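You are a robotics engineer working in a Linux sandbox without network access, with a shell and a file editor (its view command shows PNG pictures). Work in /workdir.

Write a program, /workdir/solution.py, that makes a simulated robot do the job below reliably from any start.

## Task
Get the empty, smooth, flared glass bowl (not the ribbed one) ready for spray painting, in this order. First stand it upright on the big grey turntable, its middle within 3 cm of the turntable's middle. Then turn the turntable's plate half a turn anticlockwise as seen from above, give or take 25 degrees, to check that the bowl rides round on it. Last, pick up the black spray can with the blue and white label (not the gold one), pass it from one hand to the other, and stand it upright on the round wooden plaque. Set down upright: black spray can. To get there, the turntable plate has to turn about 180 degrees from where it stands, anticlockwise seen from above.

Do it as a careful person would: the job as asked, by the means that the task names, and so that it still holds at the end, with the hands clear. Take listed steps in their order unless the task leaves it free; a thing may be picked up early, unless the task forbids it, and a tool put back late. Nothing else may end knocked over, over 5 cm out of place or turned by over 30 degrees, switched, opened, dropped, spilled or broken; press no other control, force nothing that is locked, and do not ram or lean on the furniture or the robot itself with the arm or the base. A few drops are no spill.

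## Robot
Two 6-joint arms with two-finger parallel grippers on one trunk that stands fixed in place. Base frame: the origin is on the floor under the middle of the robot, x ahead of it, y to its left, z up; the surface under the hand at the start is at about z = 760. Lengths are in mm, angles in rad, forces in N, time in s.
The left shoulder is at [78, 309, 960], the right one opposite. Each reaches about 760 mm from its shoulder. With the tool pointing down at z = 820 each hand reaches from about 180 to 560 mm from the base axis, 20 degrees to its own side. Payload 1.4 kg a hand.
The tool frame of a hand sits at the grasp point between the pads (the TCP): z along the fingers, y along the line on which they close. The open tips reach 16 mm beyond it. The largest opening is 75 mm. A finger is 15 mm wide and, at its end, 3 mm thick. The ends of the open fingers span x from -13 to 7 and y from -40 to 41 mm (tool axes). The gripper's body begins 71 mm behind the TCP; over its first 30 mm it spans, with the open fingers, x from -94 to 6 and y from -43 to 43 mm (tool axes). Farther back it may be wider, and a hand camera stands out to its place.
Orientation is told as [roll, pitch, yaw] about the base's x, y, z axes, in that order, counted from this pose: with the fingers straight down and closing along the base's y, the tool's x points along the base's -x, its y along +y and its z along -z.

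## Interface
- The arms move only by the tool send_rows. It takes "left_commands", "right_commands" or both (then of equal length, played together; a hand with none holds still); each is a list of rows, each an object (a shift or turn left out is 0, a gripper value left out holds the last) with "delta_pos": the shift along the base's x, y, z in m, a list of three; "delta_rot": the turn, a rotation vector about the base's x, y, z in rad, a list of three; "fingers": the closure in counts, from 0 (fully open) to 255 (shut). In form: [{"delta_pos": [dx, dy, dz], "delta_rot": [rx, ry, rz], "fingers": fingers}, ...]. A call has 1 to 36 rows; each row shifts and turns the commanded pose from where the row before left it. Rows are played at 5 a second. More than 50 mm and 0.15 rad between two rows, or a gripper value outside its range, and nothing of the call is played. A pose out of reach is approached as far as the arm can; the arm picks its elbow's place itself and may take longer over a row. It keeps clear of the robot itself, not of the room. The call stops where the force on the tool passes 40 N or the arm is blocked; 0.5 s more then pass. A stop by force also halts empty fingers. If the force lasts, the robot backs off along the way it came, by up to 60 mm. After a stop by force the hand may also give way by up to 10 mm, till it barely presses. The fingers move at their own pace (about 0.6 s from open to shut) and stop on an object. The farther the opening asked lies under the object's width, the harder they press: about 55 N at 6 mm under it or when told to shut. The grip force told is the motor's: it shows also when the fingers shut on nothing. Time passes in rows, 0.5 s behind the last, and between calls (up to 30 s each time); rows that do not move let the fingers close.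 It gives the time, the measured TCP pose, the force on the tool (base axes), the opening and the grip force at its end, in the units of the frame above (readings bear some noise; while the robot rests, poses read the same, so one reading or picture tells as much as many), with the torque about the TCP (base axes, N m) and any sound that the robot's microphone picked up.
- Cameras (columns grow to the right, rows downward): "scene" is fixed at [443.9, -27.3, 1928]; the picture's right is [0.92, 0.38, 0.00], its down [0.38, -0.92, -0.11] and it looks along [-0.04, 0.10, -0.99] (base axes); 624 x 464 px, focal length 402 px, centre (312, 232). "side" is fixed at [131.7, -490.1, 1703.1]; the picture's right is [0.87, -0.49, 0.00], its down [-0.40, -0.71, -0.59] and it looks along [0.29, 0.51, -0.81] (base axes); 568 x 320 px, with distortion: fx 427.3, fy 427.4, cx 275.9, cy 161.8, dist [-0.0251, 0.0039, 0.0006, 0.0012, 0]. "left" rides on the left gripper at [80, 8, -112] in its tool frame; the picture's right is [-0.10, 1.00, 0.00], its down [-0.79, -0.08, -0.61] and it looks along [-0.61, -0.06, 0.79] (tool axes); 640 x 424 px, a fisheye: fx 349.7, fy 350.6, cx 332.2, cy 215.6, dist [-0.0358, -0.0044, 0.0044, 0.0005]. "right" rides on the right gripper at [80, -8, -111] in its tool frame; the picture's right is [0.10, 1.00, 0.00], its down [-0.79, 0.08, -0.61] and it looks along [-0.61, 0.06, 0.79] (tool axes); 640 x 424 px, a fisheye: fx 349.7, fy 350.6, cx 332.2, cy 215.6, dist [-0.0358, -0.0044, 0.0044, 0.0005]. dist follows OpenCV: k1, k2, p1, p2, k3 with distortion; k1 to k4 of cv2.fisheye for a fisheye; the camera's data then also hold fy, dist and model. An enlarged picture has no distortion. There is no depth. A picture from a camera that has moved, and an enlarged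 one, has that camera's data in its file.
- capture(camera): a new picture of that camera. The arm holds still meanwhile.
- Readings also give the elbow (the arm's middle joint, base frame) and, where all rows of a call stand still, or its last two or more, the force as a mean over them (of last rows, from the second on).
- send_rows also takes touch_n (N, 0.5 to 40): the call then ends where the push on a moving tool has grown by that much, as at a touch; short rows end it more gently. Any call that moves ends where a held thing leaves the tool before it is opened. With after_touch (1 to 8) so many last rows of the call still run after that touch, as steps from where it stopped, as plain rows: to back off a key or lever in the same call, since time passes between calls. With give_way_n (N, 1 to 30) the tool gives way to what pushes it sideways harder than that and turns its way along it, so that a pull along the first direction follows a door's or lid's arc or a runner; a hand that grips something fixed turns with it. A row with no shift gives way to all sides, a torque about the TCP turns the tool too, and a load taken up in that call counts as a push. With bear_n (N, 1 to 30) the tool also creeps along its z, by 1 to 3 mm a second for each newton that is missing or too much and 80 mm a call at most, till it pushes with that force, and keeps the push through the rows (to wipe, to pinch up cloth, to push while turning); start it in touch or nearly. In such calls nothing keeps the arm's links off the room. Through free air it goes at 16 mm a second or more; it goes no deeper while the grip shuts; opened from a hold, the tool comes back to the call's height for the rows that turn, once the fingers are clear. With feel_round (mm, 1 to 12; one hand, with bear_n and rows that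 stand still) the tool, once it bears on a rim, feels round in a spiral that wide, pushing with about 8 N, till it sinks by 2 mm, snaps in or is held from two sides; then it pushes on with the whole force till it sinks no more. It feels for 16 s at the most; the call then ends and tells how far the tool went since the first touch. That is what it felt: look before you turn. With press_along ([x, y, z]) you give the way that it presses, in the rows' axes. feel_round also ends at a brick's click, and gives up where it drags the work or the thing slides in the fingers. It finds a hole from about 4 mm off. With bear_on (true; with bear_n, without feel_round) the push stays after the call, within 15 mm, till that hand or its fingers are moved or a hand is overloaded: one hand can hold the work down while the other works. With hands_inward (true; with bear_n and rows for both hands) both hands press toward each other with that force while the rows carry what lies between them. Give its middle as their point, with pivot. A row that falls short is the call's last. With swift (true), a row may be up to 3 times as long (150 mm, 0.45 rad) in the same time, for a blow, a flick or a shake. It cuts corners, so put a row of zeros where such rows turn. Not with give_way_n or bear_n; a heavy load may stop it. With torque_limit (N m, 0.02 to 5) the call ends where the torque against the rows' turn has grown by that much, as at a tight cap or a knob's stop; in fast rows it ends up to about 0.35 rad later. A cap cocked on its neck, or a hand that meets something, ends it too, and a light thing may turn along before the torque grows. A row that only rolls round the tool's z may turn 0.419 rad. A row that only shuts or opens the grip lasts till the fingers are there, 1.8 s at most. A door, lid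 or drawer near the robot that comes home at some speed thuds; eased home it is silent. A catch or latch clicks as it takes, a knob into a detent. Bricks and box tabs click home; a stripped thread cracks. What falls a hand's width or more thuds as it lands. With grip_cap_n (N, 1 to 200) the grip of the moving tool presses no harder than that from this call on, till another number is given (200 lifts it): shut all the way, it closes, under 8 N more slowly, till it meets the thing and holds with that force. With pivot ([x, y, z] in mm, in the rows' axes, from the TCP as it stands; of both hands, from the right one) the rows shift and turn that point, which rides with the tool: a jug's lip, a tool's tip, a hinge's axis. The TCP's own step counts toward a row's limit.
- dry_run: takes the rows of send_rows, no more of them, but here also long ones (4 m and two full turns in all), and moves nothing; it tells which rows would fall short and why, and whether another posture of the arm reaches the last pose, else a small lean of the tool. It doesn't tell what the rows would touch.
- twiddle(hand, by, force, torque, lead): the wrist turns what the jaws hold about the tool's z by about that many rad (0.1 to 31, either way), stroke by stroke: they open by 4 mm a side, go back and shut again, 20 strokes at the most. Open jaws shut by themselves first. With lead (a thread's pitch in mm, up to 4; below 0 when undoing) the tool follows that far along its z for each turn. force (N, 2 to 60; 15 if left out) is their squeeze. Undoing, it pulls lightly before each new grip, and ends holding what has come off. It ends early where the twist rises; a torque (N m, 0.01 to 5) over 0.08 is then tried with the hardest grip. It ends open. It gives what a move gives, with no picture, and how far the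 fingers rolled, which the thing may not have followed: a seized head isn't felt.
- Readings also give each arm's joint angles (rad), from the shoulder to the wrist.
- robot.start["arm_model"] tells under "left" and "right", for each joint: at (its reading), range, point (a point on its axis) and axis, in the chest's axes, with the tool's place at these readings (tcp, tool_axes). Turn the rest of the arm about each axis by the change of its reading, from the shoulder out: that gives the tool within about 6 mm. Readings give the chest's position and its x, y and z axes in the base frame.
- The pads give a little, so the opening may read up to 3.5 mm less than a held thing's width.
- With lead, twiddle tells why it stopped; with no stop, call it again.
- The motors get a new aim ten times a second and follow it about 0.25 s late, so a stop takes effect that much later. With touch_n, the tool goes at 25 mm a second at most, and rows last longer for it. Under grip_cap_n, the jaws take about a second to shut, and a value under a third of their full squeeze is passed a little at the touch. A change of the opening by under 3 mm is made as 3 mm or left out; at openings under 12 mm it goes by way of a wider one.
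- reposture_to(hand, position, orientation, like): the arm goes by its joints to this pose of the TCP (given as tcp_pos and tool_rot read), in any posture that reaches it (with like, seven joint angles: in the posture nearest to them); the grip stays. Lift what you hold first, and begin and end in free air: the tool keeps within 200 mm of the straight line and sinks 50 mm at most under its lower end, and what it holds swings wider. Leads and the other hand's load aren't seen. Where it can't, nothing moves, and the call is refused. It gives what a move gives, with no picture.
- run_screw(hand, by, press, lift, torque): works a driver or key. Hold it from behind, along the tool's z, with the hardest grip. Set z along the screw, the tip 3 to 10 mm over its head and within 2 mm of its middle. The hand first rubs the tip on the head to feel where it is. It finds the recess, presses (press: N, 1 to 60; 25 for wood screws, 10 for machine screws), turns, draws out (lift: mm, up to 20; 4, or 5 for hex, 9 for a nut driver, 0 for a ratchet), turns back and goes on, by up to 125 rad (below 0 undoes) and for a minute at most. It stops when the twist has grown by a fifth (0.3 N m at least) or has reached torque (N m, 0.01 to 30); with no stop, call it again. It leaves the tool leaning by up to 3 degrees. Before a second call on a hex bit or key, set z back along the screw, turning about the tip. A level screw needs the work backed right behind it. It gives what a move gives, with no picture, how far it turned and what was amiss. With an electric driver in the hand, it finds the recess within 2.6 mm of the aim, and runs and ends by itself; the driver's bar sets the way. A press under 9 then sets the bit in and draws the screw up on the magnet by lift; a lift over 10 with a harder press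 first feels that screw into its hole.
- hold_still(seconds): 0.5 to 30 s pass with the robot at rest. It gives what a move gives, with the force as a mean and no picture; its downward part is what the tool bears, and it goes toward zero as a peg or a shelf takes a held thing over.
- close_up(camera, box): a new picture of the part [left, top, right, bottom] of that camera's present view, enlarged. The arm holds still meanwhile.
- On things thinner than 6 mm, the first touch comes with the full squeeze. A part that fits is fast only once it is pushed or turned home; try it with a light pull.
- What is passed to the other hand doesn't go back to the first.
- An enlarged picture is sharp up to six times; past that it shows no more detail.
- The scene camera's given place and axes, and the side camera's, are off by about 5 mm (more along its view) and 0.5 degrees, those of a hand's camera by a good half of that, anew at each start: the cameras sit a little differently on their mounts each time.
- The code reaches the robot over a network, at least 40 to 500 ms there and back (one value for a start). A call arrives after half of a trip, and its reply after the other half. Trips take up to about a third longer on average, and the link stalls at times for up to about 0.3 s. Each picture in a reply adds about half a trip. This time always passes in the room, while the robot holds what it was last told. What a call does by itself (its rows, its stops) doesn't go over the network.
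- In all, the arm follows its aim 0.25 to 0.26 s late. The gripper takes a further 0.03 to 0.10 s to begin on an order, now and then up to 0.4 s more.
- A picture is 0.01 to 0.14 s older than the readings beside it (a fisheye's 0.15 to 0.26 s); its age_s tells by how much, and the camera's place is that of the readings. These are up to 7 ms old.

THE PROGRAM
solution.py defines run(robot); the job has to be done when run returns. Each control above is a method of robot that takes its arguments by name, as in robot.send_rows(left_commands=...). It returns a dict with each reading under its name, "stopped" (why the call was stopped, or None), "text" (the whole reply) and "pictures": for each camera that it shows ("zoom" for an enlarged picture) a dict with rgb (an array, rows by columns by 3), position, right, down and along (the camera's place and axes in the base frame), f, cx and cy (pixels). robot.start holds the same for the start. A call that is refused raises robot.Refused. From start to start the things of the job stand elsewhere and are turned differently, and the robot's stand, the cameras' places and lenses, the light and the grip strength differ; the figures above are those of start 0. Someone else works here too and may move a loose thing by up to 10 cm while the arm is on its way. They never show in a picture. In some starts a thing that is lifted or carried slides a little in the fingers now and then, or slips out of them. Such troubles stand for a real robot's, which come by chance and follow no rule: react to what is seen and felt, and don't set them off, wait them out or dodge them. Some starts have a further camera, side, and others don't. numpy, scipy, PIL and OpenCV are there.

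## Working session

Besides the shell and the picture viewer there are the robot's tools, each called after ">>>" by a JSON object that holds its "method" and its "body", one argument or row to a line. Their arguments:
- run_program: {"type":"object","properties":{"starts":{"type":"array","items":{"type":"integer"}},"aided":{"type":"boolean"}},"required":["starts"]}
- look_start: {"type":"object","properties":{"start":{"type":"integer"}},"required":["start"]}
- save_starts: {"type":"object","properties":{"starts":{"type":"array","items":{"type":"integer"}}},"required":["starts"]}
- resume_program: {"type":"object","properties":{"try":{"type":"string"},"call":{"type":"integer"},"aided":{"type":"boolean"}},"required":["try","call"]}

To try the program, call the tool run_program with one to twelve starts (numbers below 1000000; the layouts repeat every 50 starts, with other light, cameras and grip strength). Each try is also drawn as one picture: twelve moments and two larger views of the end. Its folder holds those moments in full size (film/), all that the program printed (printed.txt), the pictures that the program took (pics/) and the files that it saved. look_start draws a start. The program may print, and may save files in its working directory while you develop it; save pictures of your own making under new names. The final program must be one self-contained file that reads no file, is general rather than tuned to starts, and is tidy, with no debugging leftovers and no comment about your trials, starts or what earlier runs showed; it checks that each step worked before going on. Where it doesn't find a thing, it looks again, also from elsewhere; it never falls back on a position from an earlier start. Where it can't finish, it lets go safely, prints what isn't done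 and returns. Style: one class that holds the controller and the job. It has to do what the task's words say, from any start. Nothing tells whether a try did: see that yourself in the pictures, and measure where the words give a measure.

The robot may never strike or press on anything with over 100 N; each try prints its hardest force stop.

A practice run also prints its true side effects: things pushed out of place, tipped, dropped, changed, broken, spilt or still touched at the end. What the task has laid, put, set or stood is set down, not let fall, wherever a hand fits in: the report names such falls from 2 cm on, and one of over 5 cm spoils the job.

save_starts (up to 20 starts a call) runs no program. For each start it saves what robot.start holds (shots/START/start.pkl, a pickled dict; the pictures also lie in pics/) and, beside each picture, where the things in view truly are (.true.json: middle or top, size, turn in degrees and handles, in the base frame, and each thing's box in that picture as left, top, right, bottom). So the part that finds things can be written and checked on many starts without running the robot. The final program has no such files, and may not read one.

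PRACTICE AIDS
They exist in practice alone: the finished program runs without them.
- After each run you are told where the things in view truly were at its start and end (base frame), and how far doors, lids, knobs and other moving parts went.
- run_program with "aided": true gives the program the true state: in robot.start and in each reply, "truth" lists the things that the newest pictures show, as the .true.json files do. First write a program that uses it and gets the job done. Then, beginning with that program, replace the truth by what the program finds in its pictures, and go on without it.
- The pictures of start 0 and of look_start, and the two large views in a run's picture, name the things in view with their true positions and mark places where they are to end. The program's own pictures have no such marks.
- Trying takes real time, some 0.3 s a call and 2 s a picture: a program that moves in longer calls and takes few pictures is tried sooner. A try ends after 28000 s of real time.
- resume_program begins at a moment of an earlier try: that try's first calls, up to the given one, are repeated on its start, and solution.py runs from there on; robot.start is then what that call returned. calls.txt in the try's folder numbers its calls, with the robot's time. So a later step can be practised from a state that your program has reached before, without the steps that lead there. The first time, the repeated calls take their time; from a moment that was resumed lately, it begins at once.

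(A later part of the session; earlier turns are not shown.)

```bash
cd /workdir && cat dev/src/00_head.py dev/src/10_kin.py dev/src/20_move.py
```

```text
"""Stands the flared glass bowl on the turntable, turns the plate half a turn, then passes the
black spray can from hand to hand and stands it on the wooden plaque.

Lengths are in mm and angles in rad. A pose is a 4 x 4 matrix in the base frame. A thing's pose
has its origin in the middle of its foot and z along its axis.
"""
import itertools

import cv2
import numpy as np
from numpy import pi, radians
from numpy.linalg import inv, norm
from scipy.ndimage import maximum_filter
from scipy.spatial import Delaunay
from scipy.spatial.distance import cdist
from scipy.spatial.transform import Rotation

# The robot.
SIDE = {"left": 1.0, "right": -1.0}
OTHER = {"left": "right", "right": "left"}
SHOULDER = {hand: np.array([60.0, 300 * side, 960.0]) for hand, side in SIDE.items()}
UPPER_ARM, FOREARM, FOREARM_BEND = 264.0, 252.2, 0.2402
WRIST, HAND, TCP_OFFSET = 73.8, 166.4, 44.1
JOINT_LOW = np.array([-2.58, -1.53, 0.42, -1.536, -1.45, -2.059])
JOINT_HIGH = np.array([2.58, 2.05, 3.05, 1.536, 1.45, 2.059])
SLAB_MIDDLE, SLAB_HALF = np.array([41.5, 0.0, 826.5]), np.array([121.5, 430.0, 33.5])
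FINGERS_DOWN = np.diag([-1.0, 1.0, -1.0, 1.0])
OPEN_GAP = 75.0
LARGE_LEAD = 0.115  # a call counts as blocked if it ends with the tool turned much more than this from its command
COMPLIANCE = np.array([10.0, 10.5, 9.0, 78.0, 80.0, 70.0]) * 1e-6  # rad per N mm
FRICTION = np.array([3.0, 8.0, 5.0, 4.0, 4.0, 4.0]) * 1e-3  # the lead at which a joint starts to move

# The things.
TABLE = 760.0
PLATE_TOP, PLATE_R = 786.0, 119.0
PLAQUE_TOP, PLAQUE_R = 772.0, 60.0
BOWL_R, BOWL_H, BOWL_LEAN = 88.5, 92.5, radians(38)
RIBBED_R, RIBBED_H = 104.0, 87.0
CAN_R, CAN_H, CAN_SHOULDER, CAN_LABEL = 33.0, 227.0, 171.0, 165.0
HEAD_X, HEAD_Y = (-31.0, 19.0), 17.0
TRIGGER = np.array([(-30, 0, 204, 9), (-35, 0, 192, 9), (-39, 0, 182, 8)], float)
FOOT_R = {"plate": 100.0, "plaque": 40.0, "bowl": 40.0, "ribbed": 50.0, "can": 15.0}
WORK = ("plate", "plaque", "bowl", "can")

# The handling.
WEIGHT = {"bowl": 4.7, "can": 5.5}
CENTRE_HEIGHT = {"bowl": 40.0, "can": 105.0}
PLAY = np.array([6.0, 2.5, 6.0, 0.03, 0.03, 0.025])  # how far a load shifts and turns in the fingers, in tool axes
PRESS = 4.0
CARRY_HEIGHT = {"bowl": 24.0, "can": 30.0}
OPENING = {"bowl": 56.0, "can": OPEN_GAP}
STANDOFF = {"bowl": 75.0, "can": 60.0}
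ROAM = 350.0  # how far an arm may go beyond the area between the shoulders and the job's things
ROUNDS = 20
STEP = 14.0
TURNS = np.arange(24) * pi / 12

UP = np.array([0.0, 0.0, 1.0])


def unit(v):
    return v / (norm(v, axis=-1, keepdims=True) + 1e-12)


def wrap(angle):
    return (angle + pi) % (2 * pi) - pi


def vec(*parts):
    return np.stack(np.broadcast_arrays(*parts), -1).astype(float)


def spaced(a, b):
    """Points from a to b, at most a step apart."""
    return np.linspace(a, b, int(norm(b - a) / STEP) + 2)


def pose(place=(0, 0, 0), turn=(0, 0, 0)):
    """Poses from places and rotation vectors."""
    place, turn = np.broadcast_arrays(np.asarray(place, float), np.asarray(turn, float))
    T = np.zeros(place.shape[:-1] + (4, 4))
    T[..., :3, :3] = Rotation.from_rotvec(turn.reshape(-1, 3).copy()).as_matrix().reshape(T[..., :3, :3].shape)
    T[..., :3, 3], T[..., 3, 3] = place, 1
    return T


def spin(angle):
    return pose(turn=vec(0, 0, angle))


def tool(place, heading, tilt, roll):
    """A tool pose that leans from straight down toward a heading and rolls about its fingers."""
    return pose(place) @ spin(heading) @ pose(turn=vec(0, -tilt, 0)) @ FINGERS_DOWN @ spin(roll)


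def carry(T, points):
    """Points given in the frames T, in the base frame."""
    return np.asarray(points, float) @ np.swapaxes(T[..., :3, :3], -1, -2) + T[..., None, :3, 3]


def nudge(T, twist):
    """T shifted by twist[:3] and turned about its own origin by twist[3:], in base axes."""
    twist = np.asarray(twist, float)
    moved = pose(turn=twist[..., 3:]) @ T
    moved[..., :3, 3] = T[..., :3, 3] + twist[..., :3]
    return moved


def between(A, B):
    """The twist that nudges A to B."""
    R = B[..., :3, :3] @ np.swapaxes(A[..., :3, :3], -1, -2)
    turn = Rotation.from_matrix(R.reshape(-1, 3, 3)).as_rotvec().reshape(R.shape[:-1])
    return np.concatenate([B[..., :3, 3] - A[..., :3, 3], turn], -1)


def raised(T, height):
    return pose(vec(0, 0, height)) @ T


def backed(T, distance):
    return T @ pose(vec(0, 0, -distance))


def lean(T):
    return float(np.arccos(np.clip(T[2, 2], -1, 1)))


def heading_of(T):
    return np.arctan2(T[..., 1, 0], T[..., 0, 0])


def upright(place, T):
    """The pose at a place that is level and heads like T."""
    return pose(place) @ spin(heading_of(T))


class Setback(Exception):
    """A step did not go as planned: look again and start it over."""


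class Job:
    """The controller and the job."""

    def __init__(self, robot):
        self.robot = robot
        self.now = robot.start
        self.rng = np.random.default_rng(0)
        self.command = {hand: self.reading(hand) for hand in SIDE}
        self.sightings = {hand: [] for hand in SIDE}
        self.mount = {}
        self.things = {}
        self.footing = np.zeros((0, 2))
        self.held = {hand: None for hand in SIDE}
        self.slab = SLAB_MIDDLE.copy()
        self.engaged = {hand: None for hand in SIDE}
        self.burden = {hand: 0.0 for hand in SIDE}
        self.overview = self.first_tick = self.giver = self.receiver = None
        self.turned = 0.0

    # ------------------------------------------------------------------ the arms

    @staticmethod
    def chain(hand, joints):
        """The tool pose, and a point on each joint's axis with that axis."""
        yaw, shoulder, elbow, pitch, swing, roll = np.moveaxis(np.asarray(joints, float), -1, 0)
        out, across = vec(np.cos(yaw), np.sin(yaw), 0), vec(-np.sin(yaw), np.cos(yaw), 0)

        def link(angle):
            return np.sin(angle)[..., None] * out + np.cos(angle)[..., None] * UP

        base = SHOULDER[hand] + 0 * out
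        at_shoulder = base + 20 * out
        at_elbow = at_shoulder + UPPER_ARM * link(shoulder)
        at_wrist = at_elbow + FOREARM * link(shoulder + elbow - FOREARM_BEND)
        ahead, hinge = link(shoulder + elbow + pitch), link(shoulder + elbow + pitch + pi / 2)
        at_hand = at_wrist + WRIST * ahead
        z = np.cos(swing)[..., None] * ahead + np.sin(swing)[..., None] * across
        x = np.cos(roll)[..., None] * hinge + np.sin(roll)[..., None] * np.cross(z, hinge)
        T = np.zeros(yaw.shape + (4, 4))
        T[..., :3, :] = np.stack([x, np.cross(z, x), z, at_hand + HAND * z + TCP_OFFSET * x], -1)
        T[..., 3, 3] = 1
        points = np.stack([base, at_shoulder, at_elbow, at_wrist, at_hand, at_hand], -2)
        return T, points, np.stack([UP + 0 * out, across, across, across, -hinge, z], -2)

    @staticmethod
    def joints(hand, T):
        """The joint angles for tool poses; the elbow's is under its range where they are too far."""
        x, z = T[..., :3, 0], T[..., :3, 2]
        centre = T[..., :3, 3] - HAND * z - TCP_OFFSET * x - SHOULDER[hand]
        yaw = np.arctan2(centre[..., 1], centre[..., 0])
        c, s = np.cos(yaw), np.sin(yaw)
        swing = np.arcsin(np.clip(c * z[..., 1] - s * z[..., 0], -1, 1))
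        total = (np.arctan2(c * z[..., 0] + s * z[..., 1], z[..., 2]) + 0.5) % (2 * pi) - 0.5
        u = norm(centre[..., :2], axis=-1) - 20 - WRIST * np.sin(total)
        v = centre[..., 2] - WRIST * np.cos(total)
        cosine = (u * u + v * v - UPPER_ARM ** 2 - FOREARM ** 2) / (2 * UPPER_ARM * FOREARM)
        bend = np.arccos(np.clip(cosine, -1, 1))
        shoulder = np.arctan2(u, v) - np.arctan2(FOREARM * np.sin(bend), UPPER_ARM + FOREARM * np.cos(bend))
        elbow = bend + FOREARM_BEND
        hinge = vec(np.cos(total) * c, np.cos(total) * s, -np.sin(total))
        roll = np.arctan2((x * np.cross(z, hinge)).sum(-1), (x * hinge).sum(-1))
        return vec(yaw, shoulder, elbow, total - shoulder - elbow, swing, roll)

    def reading(self, hand):
        turn = Rotation.from_euler("xyz", self.now[hand + "_tool_rot"]).as_rotvec()
        return pose(self.now[hand + "_tcp_pos"], turn) @ FINGERS_DOWN

    def gap(self, hand):
        return self.now[hand + "_grip_width"]

    def grips(self, hand):
        return self.now[hand + "_gripper_force"] > 5 and self.gap(hand) > 1

    def error_basis(self, hand, joints):
        """How joint offsets and a shift of the scene's frame, one sigma each, move the tool."""
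        T, points, axes = self.chain(hand, joints)
        by_joint = np.concatenate([np.cross(axes, T[..., None, :3, 3] - points), axes], -1)
        by_joint = np.swapaxes(by_joint, -1, -2) * radians([1.0, 2.5, 3.0, 4.0, 2.0, 2.5])
        by_frame = np.broadcast_to(np.eye(6)[:, :3] * [9, 9, 4], by_joint.shape[:-1] + (3,))
        return np.concatenate([by_joint, by_frame], -1)

    def error(self, hand, read, with_spread=False):
        """The twist from tool poses as read to the true ones: a Gaussian process over the sightings."""
        joints = self.joints(hand, read).reshape(-1, 6)

        def covariance(a, b):
            shared = np.einsum("aik,bjk->aibj", self.error_basis(hand, a), self.error_basis(hand, b))
            apart = cdist(a * [2, 2, 2, 1, 1, 0.5], b * [2, 2, 2, 1, 1, 0.5], "sqeuclidean")
            local = np.einsum("ab,ij->aibj", np.exp(-apart / 1.5), np.diag([4.0] * 3 + [0.012] * 3) ** 2)
            return (shared + local).reshape(6 * len(a), 6 * len(b))

        twist = np.zeros(joints.size)
        spread = covariance(joints, joints) if with_spread else None
        if self.sightings[hand]:
            seen, twists, noises = map(np.array, zip(*self.sightings[hand]))
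            among = covariance(seen, seen)
            for i, noise in enumerate(noises):
                stale = np.diag([2.5] * 3 + [0.006] * 3) ** 2 * (i < len(noises) - 1)
                among[6 * i:6 * i + 6, 6 * i:6 * i + 6] += noise + stale
            cross = covariance(joints, seen)
            twist = cross @ np.linalg.solve(among, twists.ravel())
            if with_spread:
                spread -= cross @ np.linalg.solve(among, cross.T)
        twist = twist.reshape(read.shape[:-2] + (6,))
        return (twist, spread) if with_spread else twist

    def where(self, hand):
        """The best guess of the tool's true pose."""
        read = self.reading(hand)
        return nudge(read, self.error(hand, read))

    def as_read(self, hand, T):
        """What the readings show when the tool truly is at T."""
        read = T
        for _ in range(2):
            read = nudge(T, -self.error(hand, read))
        return read

    # ------------------------------------------------------------------ room to move

    @staticmethod
    def gripper_balls(gap):
        """The gripper as balls (x, y, z, radius) in the tool frame."""
        finger = np.array([(0, 1.5, 12, 5), (-3, 3, 3, 7), (-1, 5, -9, 7), (-14, 5, -8, 7), (-3, 9, -24, 10),
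                           (-18, 9, -22, 10), (-32, 9, -24, 9), (-6, 15, -43, 14), (-28, 15, -42, 14),
                           (-52, 14, -46, 13), (-6, 17, -58, 14), (-32, 17, -58, 14), (-58, 15, -60, 14),
                           (-84, 13, -60, 14)]) + [0, gap / 2, 0, 0]
        palm = [(x, y, -76, 15) for x in (-8, -32, -56, -84) for y in (-33, -11, 11, 33)]
        body = [(-84, 0, -98, 18)] + [(-44, 0, z, 32) for z in (-105, -135, -165, -190)]
        camera = [(5, 0, -123, 10), (30, 0, -123, 10), (55, 0, -123, 12), (88, 0, -122, 22)]
        return np.vstack([finger, finger * [1, -1, 1, 1], palm, body, camera])

    @staticmethod
    def thing_balls(name):
        """A thing that is carried, as balls in its own frame."""
        def hoop(radius, height, size, count):
            turns = np.arange(count) * 2 * pi / count
            return vec(radius * np.cos(turns), radius * np.sin(turns), height, size)

        if name == "can":
            return np.vstack([vec(0, 0, [33, 60, 90, 120, 150, 171, 200], CAN_R), hoop(24, 9, 9, 8)])
        return np.vstack([hoop(28, 12, 12, 8), hoop(45, 55, 22, 10), hoop(73, 80, 20, 12)])

    def balls(self, hand, T, gap=OPEN_GAP, load=None):
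        """Middles and radii of the balls that cover an arm at the tool poses T, with its load."""
        _, points, axes = self.chain(hand, self.joints(hand, T))
        shoulder, elbow, wrist, centre = (points[..., i, :] for i in (1, 2, 3, 4))
        above = np.cross(wrist - elbow, axes[..., 2, :]) / FOREARM
        arm = [(centre + 62 * axes[..., 4, :], 44), ((centre + wrist) / 2 + 30 * axes[..., 4, :], 42), (wrist, 46)]
        arm += [(elbow + t * (wrist - elbow) + k * above, r) for t, k, r in
                ((0, 0, 48), (0.1, 35, 46), (0.3, 40, 38), (0.48, 32, 36), (0.66, 22, 36), (0.84, 10, 38))]
        arm += [(shoulder + t * (elbow - shoulder), 38) for t in (0.15, 0.35, 0.55, 0.75)]
        local = self.gripper_balls(gap)
        if load:
            thing = self.thing_balls(load[0])
            local = np.vstack([local, np.c_[carry(load[1], thing[:, :3]), thing[:, 3]]])
        middles = np.concatenate([carry(T, local[:, :3]), np.stack([p for p, _ in arm], -2)], -2)
        return middles, np.r_[local[:, 3], [r for _, r in arm]]

    def arm_balls(self, hand):
        """The balls that cover an arm and its load where they are now."""
        return self.balls(hand, self.where(hand), self.gap(hand), self.held[hand])

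    def posts(self, ignore=()):
        """What stands on the table, as upright cylinders (x, y, radius, bottom, top)."""
        shapes = {"plate": [(PLATE_R + 1, -26, 0)], "plaque": [(PLAQUE_R, 0, 12)],
                  "bowl": [(52, 0, 32), (68, 32, 62), (80, 62, 80), (91, 80, 94)],
                  "ribbed": [(85, 0, 40), (RIBBED_R + 4, 40, 90)], "can": [(CAN_R, 0, CAN_H)]}
        posts = []
        carried = [load[0] for load in self.held.values() if load]
        for name, T in self.things.items():
            if name in ignore or name in carried:
                continue
            if name == "can" and lean(T) > 0.5:
                posts += [(x, y, CAN_R + 3, TABLE, z + CAN_R) for x, y, z in carry(T, self.thing_balls(name)[:7, :3])]
            else:
                posts += [(T[0, 3], T[1, 3], r, T[2, 3] + low, T[2, 3] + high) for r, low, high in shapes[name]]
        return posts

    def clearance(self, middles, radii, ignore=()):
        """How far balls are from the table, the robot's stand, the things on the table and the unknown room around."""
        x, y, z = np.moveaxis(middles, -1, 0)
        apart = np.minimum(norm(np.maximum(np.abs(middles - self.slab) - SLAB_HALF, 0), axis=-1), np.hypot(x, y) - 50)
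        if all(name in self.things for name in WORK):
            ways = vec(np.cos(TURNS), np.sin(TURNS), 0).T
            area = np.array([*SHOULDER.values(), *(self.things[name][:3, 3] for name in WORK)])
            apart = np.minimum(apart, ROAM - (middles @ ways - (area @ ways).max(0)).max(-1))
        if "table" not in ignore:
            apart = np.minimum(apart, z - TABLE)
        for px, py, r, low, high in self.posts(ignore):
            out, over = np.hypot(x - px, y - py) - r, np.maximum(z - high, low - z)
            apart = np.minimum(apart, np.hypot(np.maximum(out, 0), np.maximum(over, 0)))
        return (apart - radii).min(-1)

    def leeway(self, hand, T):
        """How far tool poses are from the ends of the arm's joints and of its reach, roughly in mm."""
        joints = self.joints(hand, T)
        stretch = (UPPER_ARM + FOREARM) * (0.996 - np.cos((joints[..., 2] - FOREARM_BEND) / 2))
        return np.minimum(200 * np.minimum(joints - JOINT_LOW, JOINT_HIGH - joints).min(-1), stretch)

    def room(self, hand, T, gap=OPEN_GAP, load=None, ignore=(), other=None):
        """The room (mm) that tool poses leave to obstacles, the joints' ends and, counted half, the other arm."""
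        flat = T.reshape(-1, 4, 4)
        room = np.full(len(flat), -50.0)
        solved = norm(self.chain(hand, self.joints(hand, flat))[0] - flat, axis=(1, 2)) < 25
        within = np.flatnonzero(solved & (self.leeway(hand, flat) > -30))
        theirs, sizes = other or self.arm_balls(OTHER[hand])
        for near in np.array_split(within, len(within) // 1000 + 1)[:len(within)]:
            middles, radii = self.balls(hand, flat[near], gap, load)
            camera = len(self.gripper_balls(gap)) - 1
            own = norm(middles[:, -7:] - middles[:, camera, None], axis=-1) - radii[-7:] - radii[camera]
            rooms = [self.leeway(hand, self.as_read(hand, flat[near])), self.clearance(middles, radii, ignore),
                     own.min(-1)]
            if "arm" not in ignore:
                apart = (cdist(middles.reshape(-1, 3), theirs) - sizes).min(-1).reshape(len(middles), -1)
                rooms.append((apart - radii).min(-1) / 2)
            room[near] = np.min(rooms, 0)
        return room.reshape(T.shape[:-2])

    def route(self, hand, ends, poses_of, scale, bounds, want, **room):
        """Tool poses along a clear way between two parameter vectors, or None."""
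        ends, bounds = np.array(ends) * scale, np.array(bounds) * scale
        at_ends = self.room(hand, poses_of(ends / scale), **room)
        for share, rounds in ((1, 30), (0.6, 90)):
            def clear(points):
                away = norm(points[..., None, :] - ends, axis=-1)
                need = np.minimum((at_ends - 3 + 0.2 * share * away).min(-1), share * want)
                return self.room(hand, poses_of(points / scale), **room) >= need

            way = ends if clear(spaced(*ends)).all() else self.grow_way(ends, bounds, clear, rounds)
            if way is not None:
                return poses_of(self.shortened(self.shortened(way[::-1], clear)[::-1], clear) / scale)
        return None

    def grow_way(self, ends, bounds, clear, rounds):
        """Grows a tree of clear steps from each end till they meet. Returns the points on the way, or None."""
        trees = [[end[None]] for end in ends]
        for turn in range(rounds):
            ours, theirs = trees[turn % 2], trees[1 - turn % 2]
            tips, far = (np.array([branch[-1] for branch in tree]) for tree in (ours, theirs))
            sought = np.r_[self.rng.choice(np.argsort(cdist(far, tips).min(1))[:8], 2), self.rng.choice(len(far), 3)]
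            scatter = self.rng.normal(size=(15, len(ends[0]))) * self.rng.choice([25, 70, 200], (15, 1))
            aims = np.vstack([far[sought], np.clip(self.rng.choice(tips, 15) + scatter, *bounds)])
            nearest = cdist(aims, tips).argmin(1)
            legs = aims - tips[nearest]
            shares = np.minimum(STEP * np.arange(1, 13) / (norm(legs, axis=1, keepdims=True) + 1e-6), 1)
            points = tips[nearest, None] + shares[..., None] * legs[:, None]
            for i, count in enumerate(clear(points).cumprod(1).sum(1)):
                if count:
                    ours.append(np.vstack([ours[nearest[i]], points[i, :min(count, (shares[i] < 1).sum() + 1)]]))
                    if i < len(sought) and shares[i, count - 1] == 1:
                        return np.vstack([ours[-1], theirs[sought[i]][::-1]])[::1 - 2 * (turn % 2)]
        return None

    @staticmethod
    def shortened(way, clear):
        """A way with its detours cut by clear straight legs."""
        legs, i = [way[:1]], 0
        while i < len(way) - 1:
            for j in np.unique(np.linspace(i + 1, len(way) - 1, 10).astype(int))[::-1]:
                if j == i + 1 or clear(spaced(way[i], way[j])).all():
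                    legs.append(spaced(way[i], way[j])[1:])
                    i = j
                    break
        return np.vstack(legs)

    def free_route(self, hand, goal, want=28, **room):
        """A way for an empty hand from where it is to a tool pose, laid out in the joints' space."""
        ends = [self.joints(hand, T) for T in (self.where(hand), goal)]
        return self.route(hand, ends, lambda joints: self.chain(hand, joints)[0],
                          np.array([450.0, 450, 350, 220, 200, 110]), (JOINT_LOW, JOINT_HIGH), want, **room)

    def level_route(self, hand, load, start, goal, want=20, **room):
        """A way between two tool poses, low if possible, that only shifts the load and turns it about the vertical."""
        first, last = start @ load[1], goal @ load[1]
        turn = wrap(heading_of(last) - heading_of(first))
        angles = (turn, turn - np.copysign(2 * pi, turn)) if abs(turn) > 1.8 else (turn,)
        low, high = sorted((first[2, 3], last[2, 3]))

        def poses_of(q):
            return pose(q[..., :3]) @ spin(q[..., 3]) @ pose(-first[:3, 3]) @ start

        for headroom, angle in itertools.product((10, 200), angles):
            ends = np.r_[first[:3, 3], 0], np.r_[last[:3, 3], angle]
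            bounds = [150, -800, low, -7], [900, 800, high + headroom, 7]
            way = self.route(hand, ends, poses_of, np.array([1.0, 1, 2.5, 170]), bounds, want, load=load, **room)
            if way is not None:
                return way
        return None

    # ------------------------------------------------------------------ moving

    def send(self, hand, targets, fingers=None):
        """Plays commanded poses as rows, up to one that falls short. A stop or a lost load is a setback."""
        rows, poses = [], [self.command[hand]]
        for target in targets:
            step = between(poses[-1], target)
            count = int(max(norm(step[:3]) / 45, norm(step[3:]) / 0.14)) + 1
            row = {"delta_pos": (step[:3] / count / 1000).tolist(), "delta_rot": (step[3:] / count).tolist()}
            rows += [row] * count
            poses += list(nudge(poses[-1], np.linspace(0, 1, count + 1)[1:, None] * step))
        if fingers is not None:
            rows[0] = {**rows[0], "fingers": fingers}
        for first in range(0, len(rows), 36):
            try:
                self.now = self.robot.send_rows(**{hand + "_commands": rows[first:first + 36]})
            except self.robot.Refused as refusal:
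                raise Setback(f"a move was refused: {refusal}") from None
            if self.now["stopped"]:
                self.command[hand], self.burden[hand] = self.reading(hand), 0.0
                raise Setback(f"the {hand} arm was stopped: {self.now['stopped']}")
            self.command[hand] = poses[min(first + 36, len(rows))]
            for holder, load in self.held.items():
                if load and not self.grips(holder):
                    raise Setback(f"the {load[0]} has slipped out of the {holder} hand")
            if "out of reach" in self.now["text"]:
                joints = self.joints(hand, self.reading(hand))
                self.command[hand] = self.chain(hand, joints + self.sag(hand, joints, self.burden[hand]))[0]
                return

    def sag(self, hand, joints, burden):
        """The lead that the soft joints need to bear so many N of load, or below 0 to press the tips down."""
        T, points, axes = self.chain(hand, joints)
        load = self.held[hand]
        at = carry(T @ load[1], [CENTRE_HEIGHT[load[0]] * UP]) if load else carry(T, [16 * UP])
        return COMPLIANCE * np.cross(axes, at - points)[..., 2] * np.asarray(burden)[..., None]

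    def drive(self, hand, targets, burden=None):
        """Makes the readings pass through these poses, leading the joints by their sag and friction."""
        while len(targets) > 34:
            self.drive(hand, targets[:30])
            targets = targets[30:]
        here = self.joints(hand, self.reading(hand))
        lead = self.joints(hand, self.command[hand]) - here - self.sag(hand, here, self.burden[hand])
        friction = np.clip(lead, -FRICTION, FRICTION)
        burdens = np.linspace(self.burden[hand], self.burden[hand] if burden is None else burden, len(targets) + 1)
        joints = self.joints(hand, targets)
        steps = np.diff(joints, axis=0, prepend=here[None])
        unexplained = (lead - friction) * np.exp(-np.cumsum(norm(steps, axis=1)) / 0.8)[:, None]
        sags = self.sag(hand, joints, burdens[1:])
        commands = joints + sags + unexplained
        for command, step in zip(commands, steps):
            friction = np.clip(friction + 6 * step, -FRICTION, FRICTION)
            command += friction
        if norm(between(targets[-1], self.chain(hand, commands[-1])[0])[3:]) > LARGE_LEAD:
            resting_on_friction = commands[-1] - friction - 0.6 * FRICTION * np.sign(sags[-1])
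            commands = np.vstack([commands, commands[-1], resting_on_friction])
        self.burden[hand] = burdens[-1]
        self.send(hand, self.chain(hand, np.clip(commands, JOINT_LOW - 0.04 * (JOINT_LOW > 0), JOINT_HIGH))[0])
        if norm(between(self.reading(hand), targets[-1]) / ([32] * 3 + [0.2] * 3)) > 1:
            raise Setback(f"the {hand} arm is held back")

    @staticmethod
    def paced(way, speed):
        """The poses of a way, spaced evenly at so many mm a row, with a soft start and end."""
        steps = between(way[:-1], way[1:])
        size = np.maximum(norm(steps[:, :3], axis=-1), 280 * norm(steps[:, 3:], axis=-1)) + 1e-6
        along = np.r_[0, np.cumsum(size)]
        count = int(along[-1] / speed) + 1
        shares = np.r_[0.35, 0.7, np.ones(count), 0.7, 0.45, 0.2] if count > 2 else np.ones(count)
        marks = np.cumsum(shares) / shares.sum() * along[-1]
        i = np.clip(np.searchsorted(along, marks) - 1, 0, len(size) - 1)
        return nudge(way[i], steps[i] * ((marks - along[i]) / size[i])[:, None])

    def follow(self, hand, way, speed):
        """Moves the tool along true poses that begin about where it is."""
        if way is None:
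            raise Setback(f"there is no clear way for the {hand} arm")
        self.drive(hand, self.paced(self.as_read(hand, way), speed))

    def travel(self, hand, goal, **room):
        """Moves an empty hand round whatever is in its way."""
        if norm(between(self.reading(hand), self.command[hand]) / ([14] * 3 + [0.06] * 3)) > 1:
            self.command[hand] = self.reading(hand)
        self.follow(hand, self.free_route(hand, goal, gap=self.gap(hand), **room), 32)

    def glide(self, hand, goal, speed):
        """Moves the tool straight to a true pose."""
        here = self.where(hand)
        self.follow(hand, nudge(here, np.linspace(0, 1, 8)[:, None] * between(here, goal)), speed)

    def settle(self, hand, goal, within, speed=8, tries=3):
        """Glides to a true pose, again where the tool comes to rest too far off."""
        for _ in range(tries):
            miss = between(self.where(hand), goal)
            if norm(miss[:3]) < within and norm(miss[3:]) < within / 100:
                return
            self.glide(hand, goal, speed)

    def bear(self, hand, burden):
        """Eases to another burden without moving."""
        self.drive(hand, np.repeat(self.reading(hand)[None], 5, 0), burden)

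    def relax(self, hand):
        """Eases the command to where the tool is, so that it neither bears nor presses. Returns how far it sinks."""
        before, command = self.reading(hand), self.command[hand]
        self.burden[hand] = 0.0
        self.send(hand, nudge(command, np.linspace(0.2, 1, 5)[:, None] * between(command, before)))
        return before[2, 3] - self.reading(hand)[2, 3]

    def pause(self, hand, rows, fingers=None):
        self.send(hand, np.repeat(self.command[hand][None], rows, 0), fingers)

    def set_gap(self, hand, gap):
        if gap == 0 or abs(gap - self.gap(hand)) > 3:
            self.pause(hand, 5, round(255 * (1 - gap / OPEN_GAP)))

    def rise(self, hand):
        """Lifts a hand from where it starts by leaning the whole arm back."""
        joints = self.joints(hand, self.where(hand)) - np.linspace(0, 0.35, 10)[:, None] * np.eye(6)[1]
        self.follow(hand, self.chain(hand, joints)[0], 25)

    def park(self, hand):
        """Folds an arm out to its side, clear of the table and of the scene camera's view."""
        goal = self.chain(hand, [1.25 * SIDE[hand], -0.35, 1.65, 1.25, 0, 0])[0]
        if not self.things and self.where(hand)[2, 3] < TABLE + CAN_H + 60:
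            self.rise(hand)
        if norm(self.where(hand)[:3, 3] - goal[:3, 3]) > 40:
            self.travel(hand, goal)
```

```bash
cd /workdir && cat dev/src/60_job.py
```

```text
    # ------------------------------------------------------------------ handling things

    def take(self, hand, name, grasp):
        """Brings a hand to a grasp, guided by its camera, and shuts it."""
        goal = self.things[name] @ grasp
        self.set_gap(hand, OPENING[name])
        self.travel(hand, backed(goal, STANDOFF[name]))
        self.engaged[hand] = name
        for share, doubt in ((1, 30), (0.6, 12), (0, 4.5)):
            stop = backed(goal, share * STANDOFF[name])
            self.settle(hand, stop, 8, tries=1)
            if not self.sight(hand, name, doubt) and share:
                raise Setback(f"the {name} is not where it was seen")
            self.settle(hand, stop, 4 if share == 1 else 2.5)
        if norm(between(self.where(hand), goal)[:3]) > 8:
            raise Setback(f"the {hand} hand does not get to the {name}")
        self.set_gap(hand, 0)
        width = 4 if name == "bowl" else 2 * (CAN_R if grasp[2, 3] < CAN_SHOULDER else HEAD_Y)
        if not max(width - 6, 0.8) < self.gap(hand) < width + 6:
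            raise Setback(f"the fingers did not close well on the {name}")
        self.held[hand] = (name, inv(self.where(hand)) @ self.things[name])

    def load_pose(self, hand):
        return self.where(hand) @ self.held[hand][1]

    def level(self, hand, place, within=4):
        """Measures how the load sits, and brings it upright to a place, turned a little if the arm needs that."""
        self.sight_load(hand)
        load, turns = self.held[hand], np.linspace(-0.3, 0.3, 7)
        goals = upright(place, self.load_pose(hand)) @ spin(turns) @ inv(load[1])
        room = self.room(hand, goals, self.gap(hand), load, ("table", *WORK))
        self.settle(hand, goals[np.argmax(np.minimum(room, 8) - 20 * np.abs(turns))], within)

    def lift(self, hand):
        """Takes up the load's weight and brings it, upright, to its carrying height."""
        name, place = self.held[hand][0], self.load_pose(hand)[:3, 3]
        height = max(self.ground(place, name) + CARRY_HEIGHT[name] - place[2], 0)
        above = raised(self.where(hand), height)
        self.bear(hand, WEIGHT[name])
        self.settle(hand, above, 6, speed=6)
        self.level(hand, place + height * UP)

    def bring(self, hand, spot):
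        """Carries the load, low and upright, to above a spot, in legs that make up for its sliding in the fingers."""
        name, seat = self.held[hand]
        way = self.carry_way(hand, (name, seat), self.where(hand), spot)
        if way is None:
            raise Setback(f"there is no clear way for the {name}")
        for steps in np.array_split(np.arange(1, len(way)), len(way) // 8 + 1):
            if steps[0] > 1:
                self.sight_load(hand)
            leg = way[steps[0] - 1:steps[-1] + 1] @ seat @ inv(self.held[hand][1])
            self.settle(hand, leg[0], 9, tries=1)
            self.follow(hand, leg, 15)

    def set_down(self, hand, place):
        """Stands the load, which is above a place, on it and lets go."""
        self.level(hand, place + 12 * UP, 3)
        self.glide(hand, raised(self.where(hand), place[2] - self.load_pose(hand)[2, 3]), 3)
        self.let_go(hand)

    def let_go(self, hand):
        """Hands the load's weight over to what is under it, and draws the hand back. A load that sinks on is kept."""
        name, start = self.held[hand][0], self.where(hand)
        self.relax(hand)
        if self.relax(hand) > 10:
            self.burden[hand] = WEIGHT[name]
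            self.glide(hand, raised(start, 12), 5)
            raise Setback(f"nothing bears the {name} here")
        self.disown(hand)
        self.back_off(hand)

    def disown(self, hand):
        """Notes that a hand's load now stands under where it was held."""
        name, T = self.held[hand][0], self.load_pose(hand)
        self.things[name] = upright((*T[:2, 3], self.ground(T[:3, 3], name)), T)
        self.held[hand] = None

    def back_off(self, hand):
        """Opens a hand that is at a thing and draws it back without brushing the thing."""
        name, here = self.engaged[hand], self.where(hand)
        self.held[hand] = None
        if name in OPENING:
            self.set_gap(hand, OPENING[name])
        self.engaged[hand] = None
        if name in OPENING:
            self.bear(hand, 0)
            self.settle(hand, here, 2.5, tries=2)
            self.glide(hand, backed(here, STANDOFF[name]), 9)
        elif name:
            self.bear(hand, 0)
            self.glide(hand, raised(here, 35), 9)

    def has_moved(self, name):
        """Looks whether a thing has been moved, and notes where to. One that is hidden counts as unmoved."""
        T = self.locate(self.scene_picture(without_can=True), name)
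        if T is None or not 6 < norm(T[:2, 3] - self.things[name][:2, 3]) < 130:
            return False
        self.things[name] = T
        return True

    def deliver(self, hand, under):
        """Stands the load on the plate or the plaque, following this if it is moved meanwhile."""
        self.has_moved(under)
        for _ in range(4):
            place = self.things[under] if under == "plate" else self.can_spot()
            spot = self.landing(hand, self.held[hand], self.where(hand), place)
            if spot is None:
                break
            self.bring(hand, spot)
            if self.sight(hand, under, 20) or not self.has_moved(under):
                return self.set_down(hand, spot[:3, 3])
        raise Setback(f"the {hand} hand cannot bring the {self.held[hand][0]} to the {under}")

    def put_aside(self, hand):
        """Stands a hand's load on a free spot of the table nearby, or else right where it is."""
        name = self.held[hand][0]
        self.lift(hand)
        here, spots = self.load_pose(hand)[:3, 3], self.free_spots(name, 20)
        for place in spots[np.argsort(norm(spots[:, :3, 3] - here, axis=1))[:60:12]]:
            spot = self.landing(hand, self.held[hand], self.where(hand), place)
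            if spot is not None:
                self.bring(hand, spot)
                return self.set_down(hand, spot[:3, 3])
        self.set_down(hand, vec(*here[:2], self.ground(here, name)))

    def clear_hands(self):
        """Empties both hands without letting anything fall, and parks the arms."""
        for hand in SIDE:
            if self.held[hand] and not self.grips(hand):
                self.disown(hand)
                self.burden[hand] = 0.0
        if all(self.held.values()):
            self.bear(self.giver, WEIGHT["can"])
            self.back_off(OTHER[self.giver])
        for hand in sorted(SIDE, key=lambda hand: bool(self.held[hand])):
            if self.held[hand]:
                self.park(OTHER[hand])
                self.put_aside(hand)
            self.back_off(hand)
        for hand in SIDE:
            self.park(hand)

    # ------------------------------------------------------------------ the job

    def find(self, name):
        """Finds a thing with the scene camera, or else with a hand's. The can may cover the plaque."""
        T = self.locate(self.overview, name)
        around = [self.things[name][:3, 3]] if name in self.things else []
        if T is None and name == "plaque" and "can" in self.things and norm(self.things["can"][:3, 3] - around) < 50:
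            T = self.things[name]
        for place, hand in itertools.product(around + [(450, 150, TABLE), (450, -250, TABLE)], SIDE):
            if T is None:
                self.look_at(hand, np.array(place) + [(0, 0, 0), (80, 0, 0), (-80, 0, 0), (0, 80, 0), (0, -80, 0)])
                T = self.locate(self.hand_picture(hand), name)
                self.park(hand)
        if T is None:
            raise Setback(f"the {name} is nowhere to be seen")
        self.things[name] = T

    def find_tick(self):
        """Finds the direction of the plate's tick with the scene camera, or else with a hand's."""
        plate = self.things["plate"]
        pic = self.close_up(plate[:3, 3], 130)
        tick = self.tick_angle(pic) if pic else None
        for hand, side in itertools.product(("right", "left"), (1, -1)):
            if tick is None:
                self.look_at(hand, plate[:3, 3] + side * self.ring(100, 0, 12)[:7, :3])
                self.sight(hand, "plate")
                tick = self.tick_angle(self.hand_picture(hand))
                self.park(hand)
        if tick is None:
            raise Setback("the plate's tick does not show")
        return tick

    def survey(self):
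        """Finds the job's things and how far the plate has turned."""
        self.overview = self.scene_picture()
        if not self.things:
            self.locate_slab(self.overview)
            for score, T in self.ring_places(self.overview, "ribbed")[:1]:
                if score > 0.68:
                    self.things["ribbed"] = T
        for name in WORK:
            self.find(name)
        feet = [carry(T, self.ring(FOOT_R[name], 0, 12)[:, :3])[:, :2] for name, T in self.things.items()]
        self.footing = np.vstack([self.footing, *feet])
        tick = self.find_tick()
        if self.first_tick is None:
            self.first_tick = tick
        self.turned = wrap(tick - self.first_tick - 2) + 2

    def place_bowl(self):
        """Stands the bowl on the plate, or first where a hand that reaches the plate can take it."""
        plate = self.things["plate"]
        cost, hand, grasp, spot = self.plan_move("bowl", plate[None])
        direct = cost < 3
        if not direct:
            spots, grasps = self.free_spots("bowl", 30), self.bowl_grasps()
            onward = np.min([self.access(h, "bowl", spots[:, None, None] @ grasps).min((1, 2))
                             + self.access(h, "bowl", plate @ grasps, ignore=("plate",)).min() for h in SIDE], 0)
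            away = norm(spots[:, :2, 3] - self.things["bowl"][:2, 3], axis=1)
            staged = self.plan_move("bowl", spots, onward + norm(spots[:, :2, 3] - plate[:2, 3], axis=1) / 150
                                    + 10 * (away < 50))
            direct = cost <= staged[0]
            if not direct:
                cost, hand, grasp, spot = staged
        if hand is None:
            raise Setback("neither hand can move the bowl")
        self.take(hand, "bowl", grasp)
        self.lift(hand)
        if direct:
            self.deliver(hand, "plate")
        else:
            self.bring(hand, spot)
            self.sight(hand)
            self.set_down(hand, spot[:3, 3])

    def turn_plate(self):
        """Gives the plate one stroke with shut fingertips near its rim."""
        hand, way = self.plan_stroke(pi - self.turned)
        self.set_gap(hand, 0)
        self.travel(hand, raised(way[0], 35))
        self.engaged[hand] = "plate"
        if not self.sight(hand, "plate"):
            raise Setback("the plate is not where it was seen")
        self.settle(hand, raised(way[0], 10), 3)
        self.glide(hand, way[0], 4)
        self.bear(hand, -PRESS)
        self.follow(hand, way, 8)
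        self.back_off(hand)

    def move_can(self):
        """Takes the can, passes it to the other hand unless that is done, and stands it on the plaque."""
        if self.receiver:
            _, hand, grasp, _ = self.plan_move("can", self.can_spot()[None], hands=[self.receiver])
            if hand:
                self.take(hand, "can", grasp)
                self.lift(hand)
                return self.deliver(hand, "plaque")
        self.giver, grasp, meeting, taking = self.plan_pass()
        giver, taker = self.giver, OTHER[self.giver]
        self.take(giver, "can", grasp)
        self.lift(giver)
        self.bring(giver, raised(meeting, -CARRY_HEIGHT["can"]))
        self.level(giver, meeting[:3, 3])
        self.things["can"] = self.load_pose(giver)
        self.take(taker, "can", taking)
        self.bear(giver, WEIGHT["can"] / 2)
        self.bear(taker, WEIGHT["can"])
        self.bear(giver, 0)
        self.receiver = taker
        self.back_off(giver)
        self.park(giver)
        self.level(taker, meeting[:3, 3])
        self.deliver(taker, "plaque")

    def steps_left(self):
        """What is still to do, in order, as (description, step)."""
        def off(name, T):
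            return norm(self.things[name][:2, 3] - T[:2, 3])

        seen = self.first_tick is not None
        steps = [("the bowl is not on the turntable's middle", self.place_bowl,
                  seen and off("bowl", self.things["plate"]) < 21),
                 ("the plate has not made its half turn", self.turn_plate, abs(self.turned - pi) < radians(11)),
                 ("the can is not passed over and stood on the plaque", self.move_can,
                  self.receiver and off("can", self.can_spot()) < 19 and lean(self.things["can"]) < 0.2)]
        return [(text, step) for text, step, done in steps if not done]

    def run(self):
        """Looks, does the first step that is still due, and looks again, till all is done."""
        for hand in SIDE:
            self.fit_mount(hand, self.robot.start["pictures"][hand])
        setbacks = []
        for rounds_left in range(ROUNDS, 0, -1):
            try:
                self.clear_hands()
                if len(setbacks) > 3 and len(set(setbacks[-4:])) == 1:
                    break
                self.survey()
                steps = self.steps_left()
                if not steps or rounds_left <= 3:
                    break
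                for hand in SIDE:
                    if not self.sightings[hand]:
                        self.calibrate(hand)
                        self.park(hand)
                steps[0][1]()
                setbacks.clear()
            except Setback as setback:
                setbacks.append(str(setback))
                print(f"Setback: {setback}.")
        undone = "; ".join(text for text, _ in self.steps_left())
        print(f"Not done: {undone}." if undone else "Done.")


def run(robot):
    Job(robot).run()
```

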